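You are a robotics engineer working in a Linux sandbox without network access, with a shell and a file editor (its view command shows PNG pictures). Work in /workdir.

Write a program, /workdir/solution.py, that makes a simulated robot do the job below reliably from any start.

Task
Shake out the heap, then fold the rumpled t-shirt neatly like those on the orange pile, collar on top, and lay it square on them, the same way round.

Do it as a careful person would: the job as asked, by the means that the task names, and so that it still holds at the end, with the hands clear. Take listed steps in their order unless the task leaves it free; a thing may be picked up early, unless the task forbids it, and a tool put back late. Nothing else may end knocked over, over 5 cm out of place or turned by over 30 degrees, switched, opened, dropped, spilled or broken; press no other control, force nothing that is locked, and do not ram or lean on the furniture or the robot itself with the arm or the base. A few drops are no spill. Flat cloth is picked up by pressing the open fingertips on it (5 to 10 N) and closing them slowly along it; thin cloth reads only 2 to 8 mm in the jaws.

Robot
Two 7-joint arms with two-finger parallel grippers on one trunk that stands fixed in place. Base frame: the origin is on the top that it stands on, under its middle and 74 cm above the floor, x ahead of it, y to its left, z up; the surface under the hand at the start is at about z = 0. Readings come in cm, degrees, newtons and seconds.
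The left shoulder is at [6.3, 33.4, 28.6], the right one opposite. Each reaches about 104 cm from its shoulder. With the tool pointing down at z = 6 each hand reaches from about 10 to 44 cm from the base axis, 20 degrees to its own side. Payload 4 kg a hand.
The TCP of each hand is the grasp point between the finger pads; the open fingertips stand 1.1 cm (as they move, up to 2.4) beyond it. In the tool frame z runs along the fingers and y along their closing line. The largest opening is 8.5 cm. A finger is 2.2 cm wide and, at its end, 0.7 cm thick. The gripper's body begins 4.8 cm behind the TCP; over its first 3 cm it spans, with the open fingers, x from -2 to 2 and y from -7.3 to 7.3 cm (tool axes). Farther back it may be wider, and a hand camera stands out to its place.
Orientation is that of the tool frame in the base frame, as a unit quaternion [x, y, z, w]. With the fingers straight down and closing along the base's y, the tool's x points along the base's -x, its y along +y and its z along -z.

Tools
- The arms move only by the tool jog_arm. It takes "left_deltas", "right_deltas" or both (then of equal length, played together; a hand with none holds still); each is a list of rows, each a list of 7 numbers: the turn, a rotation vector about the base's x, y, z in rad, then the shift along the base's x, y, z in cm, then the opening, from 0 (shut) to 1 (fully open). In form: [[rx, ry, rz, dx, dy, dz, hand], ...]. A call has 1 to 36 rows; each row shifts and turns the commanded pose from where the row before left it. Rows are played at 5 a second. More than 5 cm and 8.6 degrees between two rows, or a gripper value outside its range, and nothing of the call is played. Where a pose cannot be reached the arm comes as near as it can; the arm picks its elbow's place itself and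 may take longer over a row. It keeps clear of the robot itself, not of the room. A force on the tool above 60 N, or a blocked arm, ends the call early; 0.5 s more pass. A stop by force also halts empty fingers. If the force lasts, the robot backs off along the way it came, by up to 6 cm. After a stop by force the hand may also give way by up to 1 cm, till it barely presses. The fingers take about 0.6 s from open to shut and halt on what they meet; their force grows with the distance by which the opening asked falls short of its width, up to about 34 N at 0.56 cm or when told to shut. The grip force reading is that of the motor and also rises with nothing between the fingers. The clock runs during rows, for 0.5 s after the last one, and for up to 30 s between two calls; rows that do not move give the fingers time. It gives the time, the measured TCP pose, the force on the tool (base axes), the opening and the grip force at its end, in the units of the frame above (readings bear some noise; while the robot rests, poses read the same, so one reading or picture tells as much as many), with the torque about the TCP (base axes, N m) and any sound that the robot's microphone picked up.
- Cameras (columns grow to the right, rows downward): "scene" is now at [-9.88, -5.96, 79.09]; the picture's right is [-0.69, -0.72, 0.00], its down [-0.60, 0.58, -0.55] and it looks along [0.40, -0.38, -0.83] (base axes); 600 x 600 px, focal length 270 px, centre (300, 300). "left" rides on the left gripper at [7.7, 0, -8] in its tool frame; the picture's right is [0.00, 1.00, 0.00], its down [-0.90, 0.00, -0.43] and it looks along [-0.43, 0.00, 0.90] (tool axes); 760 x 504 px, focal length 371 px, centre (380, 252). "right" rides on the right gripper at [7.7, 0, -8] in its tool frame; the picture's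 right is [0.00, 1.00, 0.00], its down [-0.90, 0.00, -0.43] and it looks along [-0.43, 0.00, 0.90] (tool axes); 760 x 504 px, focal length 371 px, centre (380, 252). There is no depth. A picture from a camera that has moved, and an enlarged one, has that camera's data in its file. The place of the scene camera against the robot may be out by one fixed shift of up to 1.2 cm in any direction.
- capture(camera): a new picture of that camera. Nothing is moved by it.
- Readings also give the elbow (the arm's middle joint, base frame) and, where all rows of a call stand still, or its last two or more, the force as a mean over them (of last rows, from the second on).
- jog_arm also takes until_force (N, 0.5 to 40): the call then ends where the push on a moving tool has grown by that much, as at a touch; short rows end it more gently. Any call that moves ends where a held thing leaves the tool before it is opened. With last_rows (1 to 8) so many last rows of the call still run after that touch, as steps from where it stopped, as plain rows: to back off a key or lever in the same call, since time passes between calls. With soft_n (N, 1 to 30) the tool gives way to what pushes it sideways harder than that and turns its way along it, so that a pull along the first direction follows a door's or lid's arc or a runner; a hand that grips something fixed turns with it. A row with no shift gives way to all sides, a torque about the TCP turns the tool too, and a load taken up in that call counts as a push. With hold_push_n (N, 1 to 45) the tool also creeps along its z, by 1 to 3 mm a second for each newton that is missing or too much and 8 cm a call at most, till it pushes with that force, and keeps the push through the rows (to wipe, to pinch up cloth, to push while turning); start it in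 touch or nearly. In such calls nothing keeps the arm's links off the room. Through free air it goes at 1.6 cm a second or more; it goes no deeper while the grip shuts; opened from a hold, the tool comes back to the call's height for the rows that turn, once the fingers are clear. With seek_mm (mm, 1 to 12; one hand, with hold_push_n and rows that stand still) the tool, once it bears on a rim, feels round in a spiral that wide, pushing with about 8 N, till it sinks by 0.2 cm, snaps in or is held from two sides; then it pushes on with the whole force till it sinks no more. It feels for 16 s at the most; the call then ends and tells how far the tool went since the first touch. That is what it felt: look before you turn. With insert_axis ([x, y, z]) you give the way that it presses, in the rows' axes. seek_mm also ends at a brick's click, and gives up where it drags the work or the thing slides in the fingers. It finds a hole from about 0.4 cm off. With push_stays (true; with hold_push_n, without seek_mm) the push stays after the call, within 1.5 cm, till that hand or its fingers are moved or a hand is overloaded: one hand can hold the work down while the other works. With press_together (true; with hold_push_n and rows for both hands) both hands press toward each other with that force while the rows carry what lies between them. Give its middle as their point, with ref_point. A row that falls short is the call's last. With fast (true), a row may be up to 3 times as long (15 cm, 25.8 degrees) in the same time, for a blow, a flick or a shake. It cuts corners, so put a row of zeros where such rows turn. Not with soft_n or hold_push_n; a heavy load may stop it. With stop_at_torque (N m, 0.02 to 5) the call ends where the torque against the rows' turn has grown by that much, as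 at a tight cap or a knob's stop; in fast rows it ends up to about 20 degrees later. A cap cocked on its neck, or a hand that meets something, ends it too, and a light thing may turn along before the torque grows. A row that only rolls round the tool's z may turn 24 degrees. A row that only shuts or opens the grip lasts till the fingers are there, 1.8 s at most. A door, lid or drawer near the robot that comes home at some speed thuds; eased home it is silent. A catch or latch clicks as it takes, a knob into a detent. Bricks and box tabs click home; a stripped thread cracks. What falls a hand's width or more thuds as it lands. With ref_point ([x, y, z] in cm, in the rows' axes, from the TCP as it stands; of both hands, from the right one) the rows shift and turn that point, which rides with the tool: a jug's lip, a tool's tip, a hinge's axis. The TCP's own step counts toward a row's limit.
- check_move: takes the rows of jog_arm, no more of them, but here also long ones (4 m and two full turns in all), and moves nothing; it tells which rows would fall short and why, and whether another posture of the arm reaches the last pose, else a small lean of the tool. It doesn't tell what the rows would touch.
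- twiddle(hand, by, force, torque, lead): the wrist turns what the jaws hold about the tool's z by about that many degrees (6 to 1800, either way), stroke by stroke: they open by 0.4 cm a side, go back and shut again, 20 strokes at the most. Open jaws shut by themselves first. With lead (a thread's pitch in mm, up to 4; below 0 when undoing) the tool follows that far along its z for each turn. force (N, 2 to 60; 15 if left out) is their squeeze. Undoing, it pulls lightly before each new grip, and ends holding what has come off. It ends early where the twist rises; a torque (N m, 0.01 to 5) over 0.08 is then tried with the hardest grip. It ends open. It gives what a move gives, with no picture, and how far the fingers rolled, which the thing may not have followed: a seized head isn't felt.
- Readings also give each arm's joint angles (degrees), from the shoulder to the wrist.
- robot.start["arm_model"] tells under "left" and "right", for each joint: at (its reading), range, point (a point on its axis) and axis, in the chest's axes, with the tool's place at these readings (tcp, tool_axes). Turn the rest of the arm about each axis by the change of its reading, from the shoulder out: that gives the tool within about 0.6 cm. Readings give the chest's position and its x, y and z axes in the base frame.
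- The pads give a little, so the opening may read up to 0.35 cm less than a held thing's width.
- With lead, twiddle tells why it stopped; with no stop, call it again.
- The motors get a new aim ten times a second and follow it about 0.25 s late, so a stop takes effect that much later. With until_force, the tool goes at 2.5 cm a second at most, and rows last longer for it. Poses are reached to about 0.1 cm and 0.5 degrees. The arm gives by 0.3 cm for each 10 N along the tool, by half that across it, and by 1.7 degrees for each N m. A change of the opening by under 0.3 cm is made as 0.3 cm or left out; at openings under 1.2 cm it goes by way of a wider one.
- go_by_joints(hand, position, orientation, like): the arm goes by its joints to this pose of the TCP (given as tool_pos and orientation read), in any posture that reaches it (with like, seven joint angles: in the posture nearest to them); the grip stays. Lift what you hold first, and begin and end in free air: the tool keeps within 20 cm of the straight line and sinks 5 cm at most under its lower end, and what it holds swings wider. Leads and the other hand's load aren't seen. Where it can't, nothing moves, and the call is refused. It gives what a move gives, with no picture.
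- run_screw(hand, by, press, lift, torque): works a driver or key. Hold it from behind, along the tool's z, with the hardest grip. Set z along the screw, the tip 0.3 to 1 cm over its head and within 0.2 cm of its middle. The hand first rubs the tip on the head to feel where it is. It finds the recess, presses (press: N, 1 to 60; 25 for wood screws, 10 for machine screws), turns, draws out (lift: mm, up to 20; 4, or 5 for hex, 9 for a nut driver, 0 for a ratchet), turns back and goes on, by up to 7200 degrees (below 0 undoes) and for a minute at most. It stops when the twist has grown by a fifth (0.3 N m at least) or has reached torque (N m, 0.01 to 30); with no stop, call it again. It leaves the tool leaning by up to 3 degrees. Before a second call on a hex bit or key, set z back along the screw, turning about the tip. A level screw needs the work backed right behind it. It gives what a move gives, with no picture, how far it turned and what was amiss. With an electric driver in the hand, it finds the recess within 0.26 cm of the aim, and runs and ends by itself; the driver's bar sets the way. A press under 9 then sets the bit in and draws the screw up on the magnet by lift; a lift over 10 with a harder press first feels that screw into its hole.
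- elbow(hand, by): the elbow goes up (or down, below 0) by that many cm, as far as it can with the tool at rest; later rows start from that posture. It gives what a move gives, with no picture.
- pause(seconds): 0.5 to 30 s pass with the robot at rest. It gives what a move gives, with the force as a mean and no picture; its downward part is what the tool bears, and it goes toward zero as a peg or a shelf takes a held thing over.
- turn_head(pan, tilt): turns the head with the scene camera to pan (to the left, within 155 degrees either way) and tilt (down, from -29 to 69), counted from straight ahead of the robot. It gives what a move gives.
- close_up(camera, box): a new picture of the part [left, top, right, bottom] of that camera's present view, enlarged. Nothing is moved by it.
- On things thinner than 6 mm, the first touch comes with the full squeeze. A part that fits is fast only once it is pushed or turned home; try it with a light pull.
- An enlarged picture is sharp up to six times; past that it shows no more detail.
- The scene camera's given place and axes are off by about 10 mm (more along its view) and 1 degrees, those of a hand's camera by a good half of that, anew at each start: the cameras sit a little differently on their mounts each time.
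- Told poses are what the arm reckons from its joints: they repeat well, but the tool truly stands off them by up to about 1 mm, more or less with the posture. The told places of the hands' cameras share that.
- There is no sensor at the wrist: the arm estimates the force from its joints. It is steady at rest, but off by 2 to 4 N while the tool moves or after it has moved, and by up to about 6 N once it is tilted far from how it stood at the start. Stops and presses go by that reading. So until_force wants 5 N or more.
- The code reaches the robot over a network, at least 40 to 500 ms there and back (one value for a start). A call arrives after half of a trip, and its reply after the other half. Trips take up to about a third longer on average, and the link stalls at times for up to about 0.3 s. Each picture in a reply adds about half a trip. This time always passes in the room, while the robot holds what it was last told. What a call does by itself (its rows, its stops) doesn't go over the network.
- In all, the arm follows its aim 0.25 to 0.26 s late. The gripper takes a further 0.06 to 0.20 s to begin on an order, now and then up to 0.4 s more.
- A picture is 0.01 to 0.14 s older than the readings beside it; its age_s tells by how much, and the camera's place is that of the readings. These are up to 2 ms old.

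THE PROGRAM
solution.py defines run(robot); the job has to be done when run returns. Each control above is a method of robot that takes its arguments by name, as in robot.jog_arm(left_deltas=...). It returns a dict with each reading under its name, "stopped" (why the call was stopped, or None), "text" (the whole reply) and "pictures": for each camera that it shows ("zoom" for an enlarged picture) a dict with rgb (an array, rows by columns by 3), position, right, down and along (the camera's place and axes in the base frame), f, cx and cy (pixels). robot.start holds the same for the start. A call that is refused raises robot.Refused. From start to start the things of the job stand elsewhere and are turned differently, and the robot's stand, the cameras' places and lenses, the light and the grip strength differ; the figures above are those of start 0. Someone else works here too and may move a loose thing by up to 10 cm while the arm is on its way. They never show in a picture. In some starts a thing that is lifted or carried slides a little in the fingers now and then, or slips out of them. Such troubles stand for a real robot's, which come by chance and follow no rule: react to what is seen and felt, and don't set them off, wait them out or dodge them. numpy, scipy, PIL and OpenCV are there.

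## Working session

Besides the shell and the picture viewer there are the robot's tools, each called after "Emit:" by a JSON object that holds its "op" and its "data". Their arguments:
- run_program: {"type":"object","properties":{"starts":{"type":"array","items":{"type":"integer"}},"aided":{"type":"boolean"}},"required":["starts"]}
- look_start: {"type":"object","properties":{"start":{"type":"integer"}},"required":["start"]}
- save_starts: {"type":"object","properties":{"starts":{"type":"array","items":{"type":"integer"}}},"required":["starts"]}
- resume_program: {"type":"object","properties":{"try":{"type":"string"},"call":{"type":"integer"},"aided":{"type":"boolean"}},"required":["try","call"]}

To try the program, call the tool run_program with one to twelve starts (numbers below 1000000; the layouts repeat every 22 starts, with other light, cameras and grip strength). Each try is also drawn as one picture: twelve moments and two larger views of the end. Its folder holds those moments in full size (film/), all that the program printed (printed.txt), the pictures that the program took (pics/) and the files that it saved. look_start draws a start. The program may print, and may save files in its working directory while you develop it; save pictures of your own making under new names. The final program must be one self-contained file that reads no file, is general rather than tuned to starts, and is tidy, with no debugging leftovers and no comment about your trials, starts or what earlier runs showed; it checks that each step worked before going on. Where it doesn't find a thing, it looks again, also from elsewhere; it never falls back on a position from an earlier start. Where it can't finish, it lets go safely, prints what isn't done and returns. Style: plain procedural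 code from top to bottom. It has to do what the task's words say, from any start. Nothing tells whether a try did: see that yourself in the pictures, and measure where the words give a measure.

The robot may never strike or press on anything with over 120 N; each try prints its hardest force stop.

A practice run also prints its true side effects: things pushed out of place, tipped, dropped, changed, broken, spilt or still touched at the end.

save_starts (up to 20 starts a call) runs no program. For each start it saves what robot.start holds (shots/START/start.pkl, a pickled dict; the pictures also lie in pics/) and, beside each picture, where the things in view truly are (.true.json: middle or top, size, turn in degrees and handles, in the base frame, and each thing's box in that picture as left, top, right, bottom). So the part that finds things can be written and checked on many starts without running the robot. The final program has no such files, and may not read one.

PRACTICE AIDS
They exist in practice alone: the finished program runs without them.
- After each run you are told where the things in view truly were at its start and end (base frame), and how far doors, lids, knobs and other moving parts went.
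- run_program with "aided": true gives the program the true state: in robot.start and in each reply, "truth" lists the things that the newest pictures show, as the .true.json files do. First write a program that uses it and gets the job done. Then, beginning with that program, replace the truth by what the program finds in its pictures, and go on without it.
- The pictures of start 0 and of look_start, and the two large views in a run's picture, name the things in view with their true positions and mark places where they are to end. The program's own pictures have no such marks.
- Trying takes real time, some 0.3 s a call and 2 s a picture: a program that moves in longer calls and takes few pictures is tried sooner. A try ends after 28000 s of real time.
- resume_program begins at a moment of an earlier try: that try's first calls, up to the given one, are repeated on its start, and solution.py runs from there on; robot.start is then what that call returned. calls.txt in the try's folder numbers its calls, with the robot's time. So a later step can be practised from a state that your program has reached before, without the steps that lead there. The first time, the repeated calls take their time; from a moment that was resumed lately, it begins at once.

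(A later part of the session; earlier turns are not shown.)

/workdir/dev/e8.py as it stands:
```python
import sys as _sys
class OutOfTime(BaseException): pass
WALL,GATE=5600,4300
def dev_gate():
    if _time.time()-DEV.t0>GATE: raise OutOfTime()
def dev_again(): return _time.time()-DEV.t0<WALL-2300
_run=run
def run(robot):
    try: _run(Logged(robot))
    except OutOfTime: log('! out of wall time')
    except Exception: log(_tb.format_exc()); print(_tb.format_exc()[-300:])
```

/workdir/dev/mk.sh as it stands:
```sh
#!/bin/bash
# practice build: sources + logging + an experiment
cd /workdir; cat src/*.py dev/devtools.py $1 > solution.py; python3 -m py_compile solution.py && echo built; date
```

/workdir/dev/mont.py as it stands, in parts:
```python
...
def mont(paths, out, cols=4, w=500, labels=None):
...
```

Emit:
{"op": "run_program", "data": {"starts": [19], "aided": true}}

```text
start 19: the program ran to its end; ended at 79 s after 28 calls; force stops 0; side effects: none; picture: runs/019_start19/film.png
truly, at the start (base frame, cm): orange club t-shirt middle [62.9, 27.3, 3.5], its own corners (two of the hem, then the upper outer ends) [[58.5, 34.1, 0.2], [64.4, 29.0, 0.1], [55.8, 20.2, 0.1], [65.3, 36.5, 0.3]], the middle of its top edge [64.0, 16.8, 0.2], 17% lying open; folded orange t-shirt middle [35.3, 35.9, 3.1], turned -146.0 degrees; folded orange t-shirt middle [35.8, 35.0, 1.0], turned -149.0 degrees
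truly, at the end (base frame, cm): orange club t-shirt middle [62.9, 27.3, 3.5], its own corners (two of the hem, then the upper outer ends) [[58.5, 34.1, 0.2], [64.4, 29.0, 0.1], [55.8, 20.2, 0.1], [65.3, 36.5, 0.3]], the middle of its top edge [64.0, 16.8, 0.2], 17% lying open
home 15.4 [ 46.  21.  -0.  80.   0.  80. 134.] [37.6  0.  31.3] [ 64.  -7.  32.  88.  50.  67. 150.] None []
home 24.9 [ 45.  24. -22.  78. -62.  41. -35.] [21.2 35.  50.7] [ 64.  -7.  32.  88.  50.  67. 150.] None []
12 28.2 [ 26.  14. -29. 129. -84.  39.   9.] [14.4 12.1 27.2] [ 68.   9.  28. 100.  20.  50. 139.] None []
home 34.6 [ 44.  24. -23.  78. -62.  40. -35.] [21.2 35.  50.6] [ 61.  -6.  30.  88.  49.  66. 152.] None []
home 35.7 [ 44.  24. -23.  78. -62.  40. -35.] [21.2 35.  50.6] [ 61.  -6.  30.  88.  49.  66. 152.] None []
18 40.9 [ 43.  13. -23. 137. -50.  20. -29.] [11.3  1.5 15.3] [ 47.  21.   2. 112. -18.  14. 162.] None []
home 50.7 [ 44.  25. -24.  78. -61.  40. -35.] [21.1 35.  50.7] [ 67.  -7.  34.  88.  51.  67. 151.] None []
home 51.8 [ 45.  24. -22.  78. -63.  41. -34.] [21.1 35.  50.7] [ 67.  -7.  34.  88.  51.  67. 151.] None []
21 56.8 [ 56.  17. -15. 142. -39.  13. -42.] [ 9.7 -4.   9.8] [ 30.  36. -25. 118.  -6. -17. 152.] None []
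home 68.0 [ 43.  25. -25.  78. -61.  40. -35.] [21.2 35.  50.6] [ 62.  -7.  30.  88.  49.  66. 151.] None []
home 69.2 [ 44.  24. -22.  78. -62.  40. -34.] [21.2 35.  50.6] [ 62.  -7.  30.  88.  49.  66. 151.] None []
23 74.1 [ 24.  40. -71.  83.  -7.  19. -68.] [18.6 35.5 47.8] [ 60.  -7.  28.  96.  52.  62. 145.] stopped in row 4 (right hand): the arm was blocked (upper arm on something outside); the commanded pose is now the measured one ['the right upper arm leant on something, up to 73 N']
home 75.5 [ 24.  40. -71.  83.  -7.  19. -68.] [18.6 35.4 47.8] [ 64.  -7.  32.  88.  50.  67. 151.] None []
home 79.3 [ 45.  24. -22.  78. -63.  41. -34.] [21.1 35.  50.7] [ 64.  -7.  32.  88.  50.  67. 151.] None []
```

```bash
cd /workdir; bash dev/mk.sh dev/e8.py; cat dev/m.py; python3 dev/m.py 017 7 280 sheet 16 2 8 19 13 5 6 7 9
```

```text
built
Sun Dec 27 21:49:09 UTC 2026
# m.py RUN cols width pattern[,pattern] [starts]: montage of debug pictures
import sys,glob,re; sys.path.insert(0,'/workdir/dev'); from mont import mont
run,cols,w,pat=sys.argv[1:5]; fs=[]
for d in ([f'/workdir/runs/{run}_start{s}' for s in sys.argv[5:]] or sorted(glob.glob(f'/workdir/runs/{run}_start*'))):
    fs+=[f for f in sorted(glob.glob(d+'/dbg_*.png')) if f.split('_')[-1][:-4] in pat.split(',')]
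mont(fs,'/workdir/view/m.png',int(cols),int(w),[f.split('start')[-1].replace('/dbg_',' ')[:-4] for f in fs]); print(len(fs))
32
```

View /workdir/view/m.png

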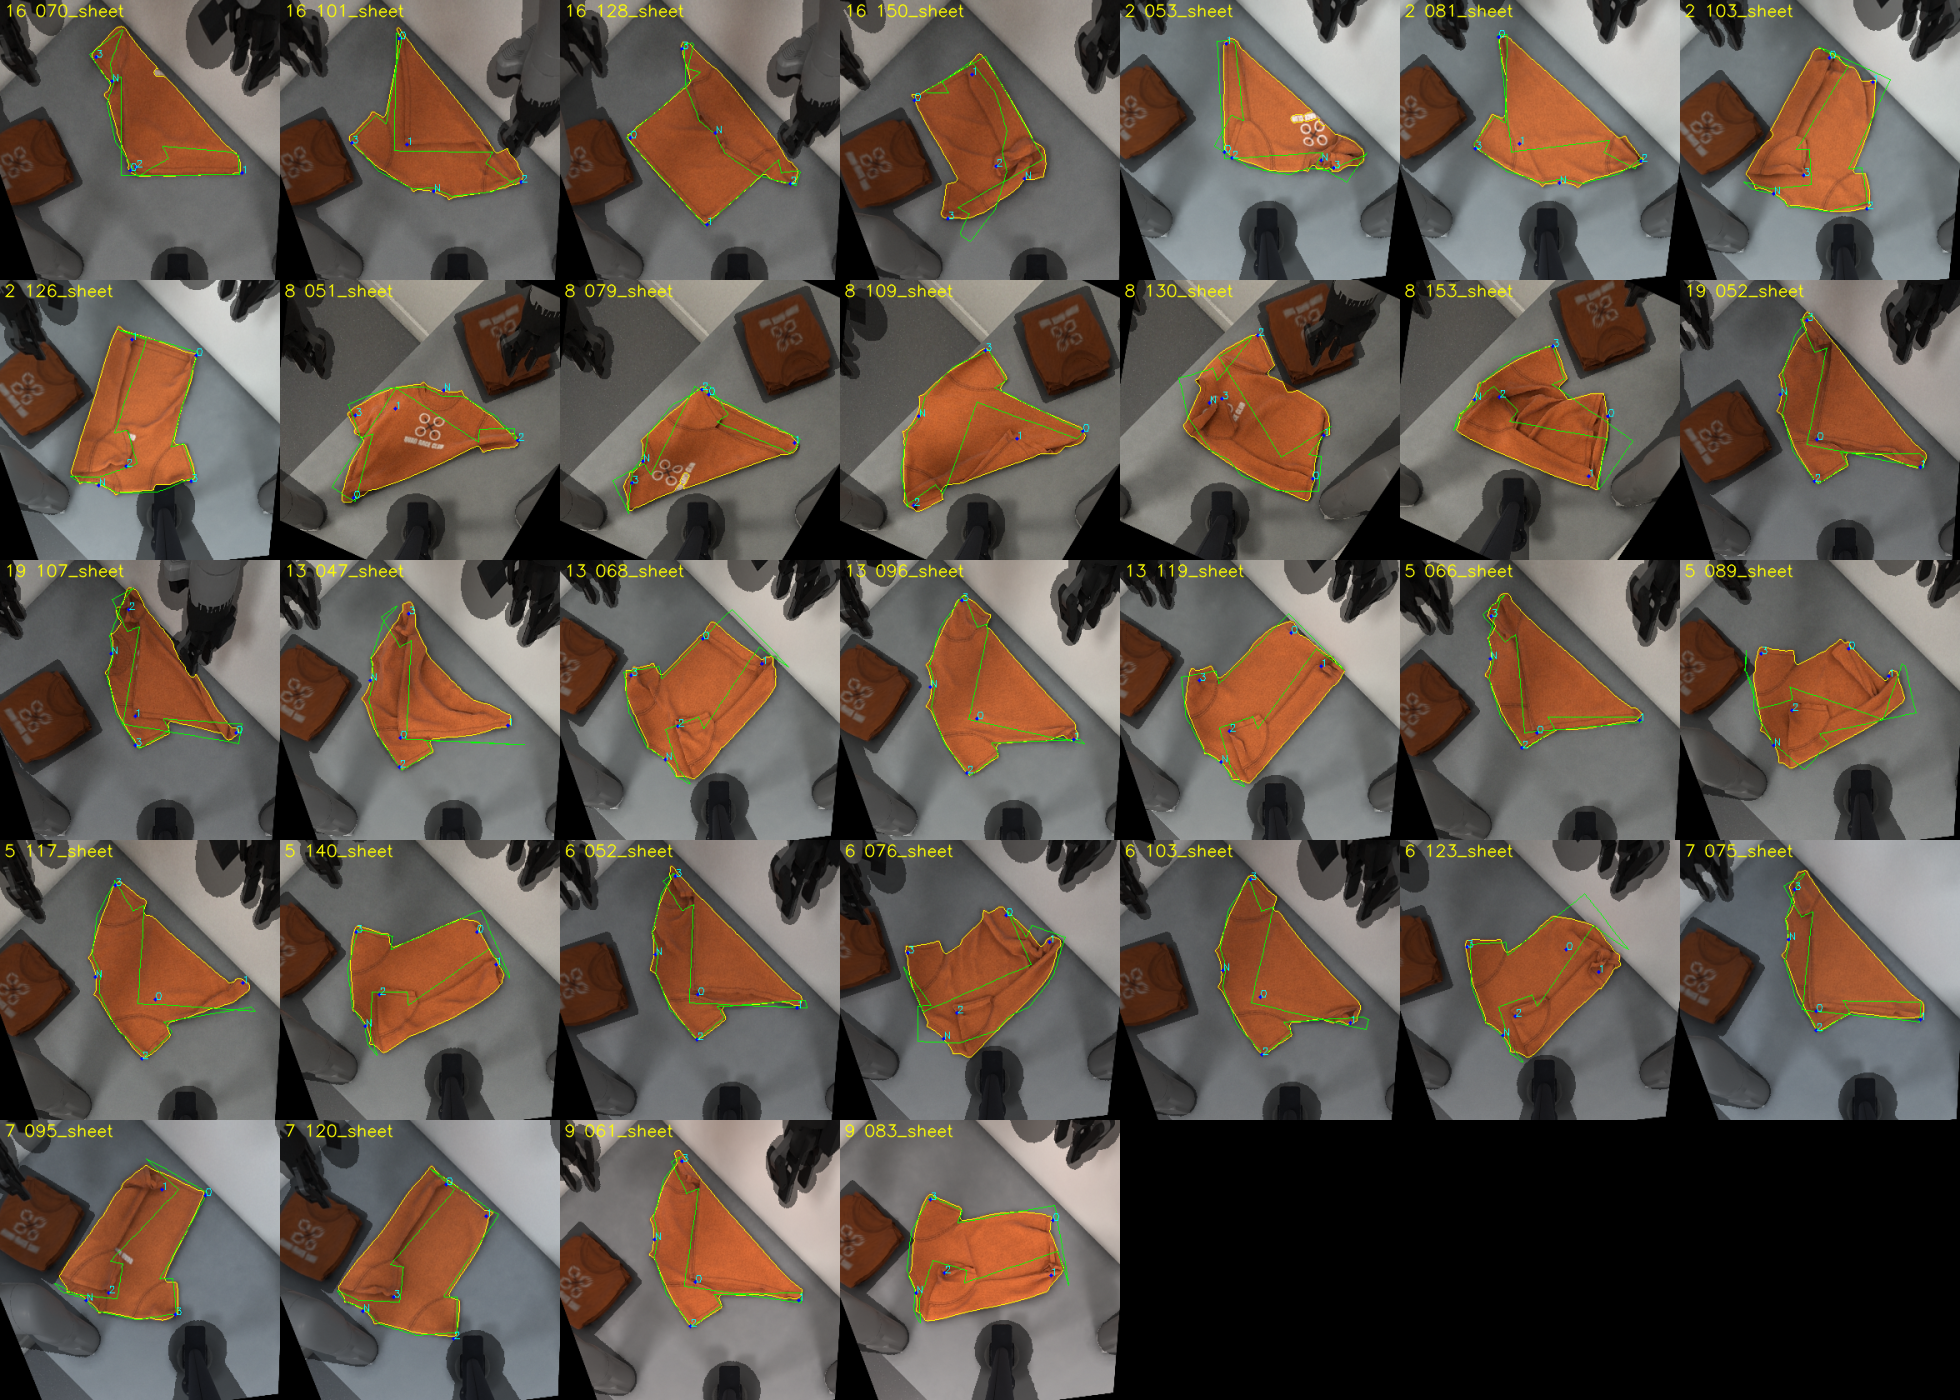

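```bash
cd /workdir; python3 dev/m.py 017 4 480 zhang,front,shirt 8 >/dev/null; python3 - <<'E'
import sys,glob; sys.path.insert(0,'/workdir/dev'); from mont import mont
fs=[f for f in sorted(glob.glob('/workdir/runs/017_start8/dbg_*.png')) if 109<=int(f.split('dbg_')[1][:3])<=151 and f.split('_')[-1][:-4] in('zhang','front','shirt')]
mont(fs,'/workdir/view/m.png',4,480,[f.split('dbg_')[-1] for f in fs])
E
sed -n '/^\[131 /,/^\[151 /p' runs/017_start8/log.txt | grep -v "^places" | cut -c1-200; grep "^places" runs/017_start8/log.txt | cut -c1-150
```

```text
[131 jog_arm22 t=316.2 wall=10/3841] L[55.7 -8.4 10.4] y-107 l-7,-18 w3.52 F[-1.2 -2.8  1.2] R[ 28.4 -28.5  10.6] y58 l-12,-16 w3.52 F[ 1.1  0.1 -0.3]  
      ELBOW left off by 11 [15.4, 59.3, -37.2, 61.0, 14.1, 61.5, 65.6]
[132 jog_arm2 t=317.5 wall=5/3847] L[55.5 -8.4  3.2] y-107 l-7,-18 w3.52 F[-2.5 -5.2  0.1] R[ 28.3 -28.4   3.1] y58 l-12,-16 w3.52 F[ 0.7 -1.3  3.4]  
      ELBOW left off by 11 [15.3, 64.8, -35.8, 64.2, 15.5, 53.4, 66.8]
      own [[13.1, -26.3, 2.2], [26.2, -29.5, 0.1], [56.1, -9.6, 0.3], [37.2, 1.1, 1.8]] neck [35.9, 4.8, 0.2] open 0.67 top 4.2
[133 jog_arm14 t=321.0 wall=41/3887] L[54.  -8.4  2.8] y-107 l-7,-18 w0.24 F[ 0.5 -5.   8.9] R[ 26.9 -27.5   3.1] y58 l-12,-17 w0.2 F[ 2.7 -3.4  9.5]  
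      ELBOW left off by 12 [15.1, 63.5, -35.6, 68.6, 15.7, 49.6, 65.7]
      own [[13.1, -26.5, 1.8], [26.1, -29.5, 0.1], [53.8, -9.2, 0.3], [37.2, 1.1, 1.8]] neck [35.9, 4.7, 0.2] open 0.66 top 4.2
PINCH [0.2, 0.24]
[134 jog_arm7 t=323.0 wall=29/3916] L[54.9 -7.4 31.8] y-107 l11,-28 w0.24 F[ 1.  -5.  -2.2] R[ 28.8 -27.4  27.3] y58 l-11,-17 w0.2 F[ 0.3 -0.5 -2.1]  
      ELBOW left off by 10 [7.8, 34.4, -42.6, 73.1, 11.1, 53.6, 63.3]
      own [[22.8, -34.0, 0.6], [27.9, -29.8, 18.7], [55.4, -8.5, 29.6], [48.7, -7.7, 9.2]] neck [51.8, -7.1, 4.6] open 0.28 top 30.8
[135 jog_arm12 t=326.4 wall=35/3951] L[ 31.4 -18.2  57. ] y-53 l16,-39 w0.24 F[ 1.1 -2.6  0.8] R[ 32.3 -53.8  47.9] y112 l-7,-7 w0.2 F[ 1.1  0.9 -0.4]  
      own [[36.1, -51.8, 18.7], [33.0, -54.5, 39.2], [31.9, -19.6, 55.0], [22.5, -29.2, 5.3]] neck [27.7, -15.1, 29.0] open 0.22 top 56.6
  stretch 35.6 1.5
[136 jog_arm1 t=327.4 wall=8/3960] L[ 31.4 -17.   57.4] y-53 l16,-39 w0.24 F[-1.5 -3.7  0.7] R[ 32.3 -55.   47.5] y112 l-7,-7 w0.2 F[ 1.3  1.  -0.1]  
      own [[37.2, -52.0, 18.6], [33.1, -54.7, 38.6], [31.9, -18.4, 55.4], [31.2, -29.5, 5.1]] neck [31.5, -14.8, 28.9] open 0.17 top 56.9
  stretch 38.1 2.2
[137 jog_arm1 t=328.2 wall=7/3967] L[ 31.4 -15.7  57.7] y-53 l16,-39 w0.24 F[-0.1 -5.6 -0.4] R[ 32.3 -56.2  47.2] y112 l-7,-7 w0.2 F[0.6 2.2 0.3]  
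      own [[37.2, -51.6, 18.6], [33.5, -54.1, 38.3], [31.9, -17.2, 55.7], [26.7, -31.1, 6.8]] neck [32.1, -16.5, 29.4] open 0.18 top 57.3
  stretch 40.7 3.9
[138 jog_arm1 t=329.0 wall=6/3973] L[ 31.4 -14.5  58. ] y-53 l16,-39 w0.24 F[-1.3 -8.2 -2.5] R[ 32.4 -57.4  46.9] y112 l-7,-7 w0.2 F[ 0.9  5.7 -0.3]  
      own [[36.2, -51.7, 18.5], [34.0, -53.6, 38.3], [31.9, -16.0, 56.0], [26.0, -33.0, 8.3]] neck [30.9, -16.7, 30.0] open 0.19 top 57.6
  stretch 43.2 7.0
[139 jog_arm1 t=329.9 wall=6/3980] L[ 31.4 -17.3  57.2] y-53 l16,-39 w0.24 F[-1.7 -3.2  1.1] R[ 32.4 -54.5  47.7] y112 l-7,-7 w0.2 F[ 0.6 -1.2 -1.3]  
      own [[38.7, -51.4, 19.1], [34.2, -54.3, 38.9], [31.9, -18.8, 55.2], [28.6, -28.7, 4.4]] neck [31.5, -14.5, 28.8] open 0.18 top 56.8
[140 jog_arm4 t=332.5 wall=21/4001] L[ 31.4 -17.4  57.2] y-53 l16,-38 w0.24 F[-0.8 -3.3  0.8] R[ 32.3 -54.5  47.6] y112 l-7,-7 w0.2 F[ 1.3  0.6 -1.8]  
      own [[37.9, -52.0, 18.8], [33.7, -54.3, 38.9], [31.9, -18.9, 55.2], [28.6, -28.7, 4.9]] neck [30.4, -14.5, 28.6] open 0.18 top 56.8
[141 jog_arm4 t=333.9 wall=8/4009] L[ 31.4 -17.4  57.2] y-53 l16,-39 w0.24 F[-0.8 -3.3  0.8] R[ 32.3 -54.4  47.6] y112 l-7,-7 w0.2 F[ 1.4  0.7 -1.7]  
      own [[37.7, -52.0, 18.8], [33.7, -54.3, 38.9], [31.9, -18.9, 55.2], [28.7, -28.8, 4.9]] neck [30.3, -14.5, 28.6] open 0.18 top 56.8
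[142 close_up {'camera': 'scene', 'box': [255, 129, 383, 257]}]
front: cloth 772.625 seen 784.0 print 45.375
first fold -1 right 94 [ 16.  -26.7 336. ] span 37.03842990341582 side -1 True
[143 jog_arm3 t=340.9 wall=41/4060] L[ 35.6 -17.4  56.5] y-53 l16,-39 w0.24 F[ 0.3 -2.2 -1.3] R[ 36.3 -54.4  49.2] y107 l-0,-10 w0.2 F[ 1.1  0.4 -0.7]  
      own [[42.2, -53.2, 20.1], [38.0, -54.7, 40.4], [36.1, -18.9, 54.5], [30.1, -30.7, 4.7]] neck [34.6, -15.5, 27.8] open 0.2 top 56.1
[144 jog_arm11 t=345.1 wall=33/4094] L[60.9  0.5 57.3] y-77 l30,-30 w0.24 F[-0.5 -4.9 -0.4] R[ 46.6 -33.5  51.8] y77 l10,-17 w0.2 F[ 0.8  0.8 -0.1]  
      own [[54.0, -36.8, 23.0], [48.6, -35.2, 43.1], [62.0, -0.6, 55.4], [57.6, -14.6, 5.9]] neck [63.6, 0.9, 28.5] open 0.17 top 56.7
[145 jog_arm4 t=347.7 wall=19/4114] L[60.9  0.5 57.3] y-77 l30,-30 w0.24 F[-0.5 -5.  -0.5] R[ 46.7 -33.4  51.9] y77 l10,-18 w0.2 F[1.8 0.  0.3]  
      own [[53.6, -36.3, 23.0], [48.5, -35.0, 43.2], [62.0, -0.6, 55.4], [53.7, -12.8, 5.9]] neck [61.4, 1.9, 28.5] open 0.18 top 56.7
[146 close_up {'camera': 'scene', 'box': [93, 0, 401, 307]}]
[147 jog_arm23 t=354.2 wall=56/4172] L[11.  15.4 10.9] y-77 l-17,10 w0.24 F[-2.1 -4.7 -0.6] R[  4.3 -18.5   6.2] y65 l-21,-21 w0.2 F[ 0.5 -0.9  0.3]  
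      ELBOW left off by 10 [25.3, 24.7, -41.8, 135.2, 6.5, 42.2, 4.7]
      own [[27.9, -27.1, 1.3], [9.7, -21.2, 1.2], [10.2, 16.0, 8.4], [48.8, -10.8, 0.5]] neck [32.6, 12.6, 0.2] open 0.77 top 9.5
[148 jog_arm15 t=357.9 wall=35/4207] L[34.3  4.8  3.9] y-77 l-17,10 w0.24 F[-3.4 -3.6 -2.7] R[ 12.  -21.4   4. ] y58 l-21,-21 w0.2 F[-0.5 -0.7  0. ]  
      ELBOW left off by 11 [23.2, 51.4, -30.7, 93.6, 19.8, 61.2, 16.2]
      own [[27.9, -27.1, 1.3], [10.0, -21.4, 0.5], [33.5, 5.3, 1.6], [48.8, -10.8, 0.5]] neck [33.0, 12.7, 0.2] open 0.62 top 3.3
[149 jog_arm5 t=359.5 wall=14/4221] L[39.1  2.5 11.3] y-77 l-18,10 w3.52 F[-2.9 -1.5 -1.6] R[ 17.2 -20.9  10.8] y58 l-21,-21 w3.52 F[ 0.  -2.3 -2.4]  
      ELBOW left off by 10 [23.1, 49.3, -31.7, 79.4, 17.3, 76.6, 20.6]
      own [[28.0, -27.2, 1.3], [10.0, -21.4, 0.5], [33.6, 5.3, 1.9], [48.8, -10.8, 0.5]] neck [33.0, 12.8, 0.2] open 0.63 top 3.3
[150 jog_arm7 t=361.9 wall=3/4224] L[43.6 19.3 21.9] y-100 l0,0 w3.52 F[-2.1 -4.  -1.9] R[ 45.4 -26.1  21.9] y90 l0,0 w3.52 F[ 0.3 -0.9 -0.1]  
[151 close_up {'camera': 'scene', 'box': [130, 187, 398, 456]}]
places stacking [32.3 19.2 18.2 25.6]
places 1 left None [(145, [37.0, 10.0, 150.0]), (150, [16.0, 22.0, 200.0]), (152, [14.0, 20.0, 210.0]), (205, [30.0, 15.0, 160.0])]
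places stacking [13.1 14.9 12.2 23.2]
places 1 right None [(88, [15.0, -23.0, 300.0]), (197, [12.0, -18.0, 290.0]), (218, [23.0, -28.0, 330.0]), (287, [21.0, -25.0, 310.0])]
places stacking [18.2 15.  10.2 18.4]
places -1 left None [(89, [14.0, -25.0, 326.0]), (285, [15.0, -21.0, 320.0]), (440, [17.0, 21.0, 230.0]), (554, [16.0, -22.0, 330.0])]
places stacking [19.1 18.4 16.6 24.5]
places -1 right None [(61, [16.0, -27.0, 336.0]), (79, [16.0, -24.0, 330.0]), (108, [13.0, -23.0, 320.0]), (113, [22.0, -31.0, 350.0])]
places 1 left right [(167, [13.0, -22.0, 296.0]), (336, [-0.0, 1.0, 240.0]), (385, [49.0, 0.0, 70.0]), (403, [8.0, -26.0, 300.0])]
places -1 left right [(68, [14.0, -25.0, 326.0]), (153, [49.0, -2.0, 110.0]), (163, [46.0, -5.0, 100.0]), (312, [11.0, -21.0, 320.0])]
places 1 right right [(71, [15.0, -23.0, 300.0]), (123, [49.0, 0.0, 70.0]), (157, [12.0, -18.0, 290.0]), (383, [8.0, -26.0, 300.0])]
places -1 right right [(29, [15.0, -28.0, 330.0]), (49, [12.0, -30.0, 330.0]), (57, [14.0, -30.0, 340.0]), (71, [14.0, -24.0, 340.0])]
places spread [(25, [20.0, -5.0, 110.0], np.int64(-1), 22, 'right'), (37, [19.0, -11.0, 120.0], np.int64(-1), 0, 'right'), (39, [16.0, 6.0, 80.0], np.
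```

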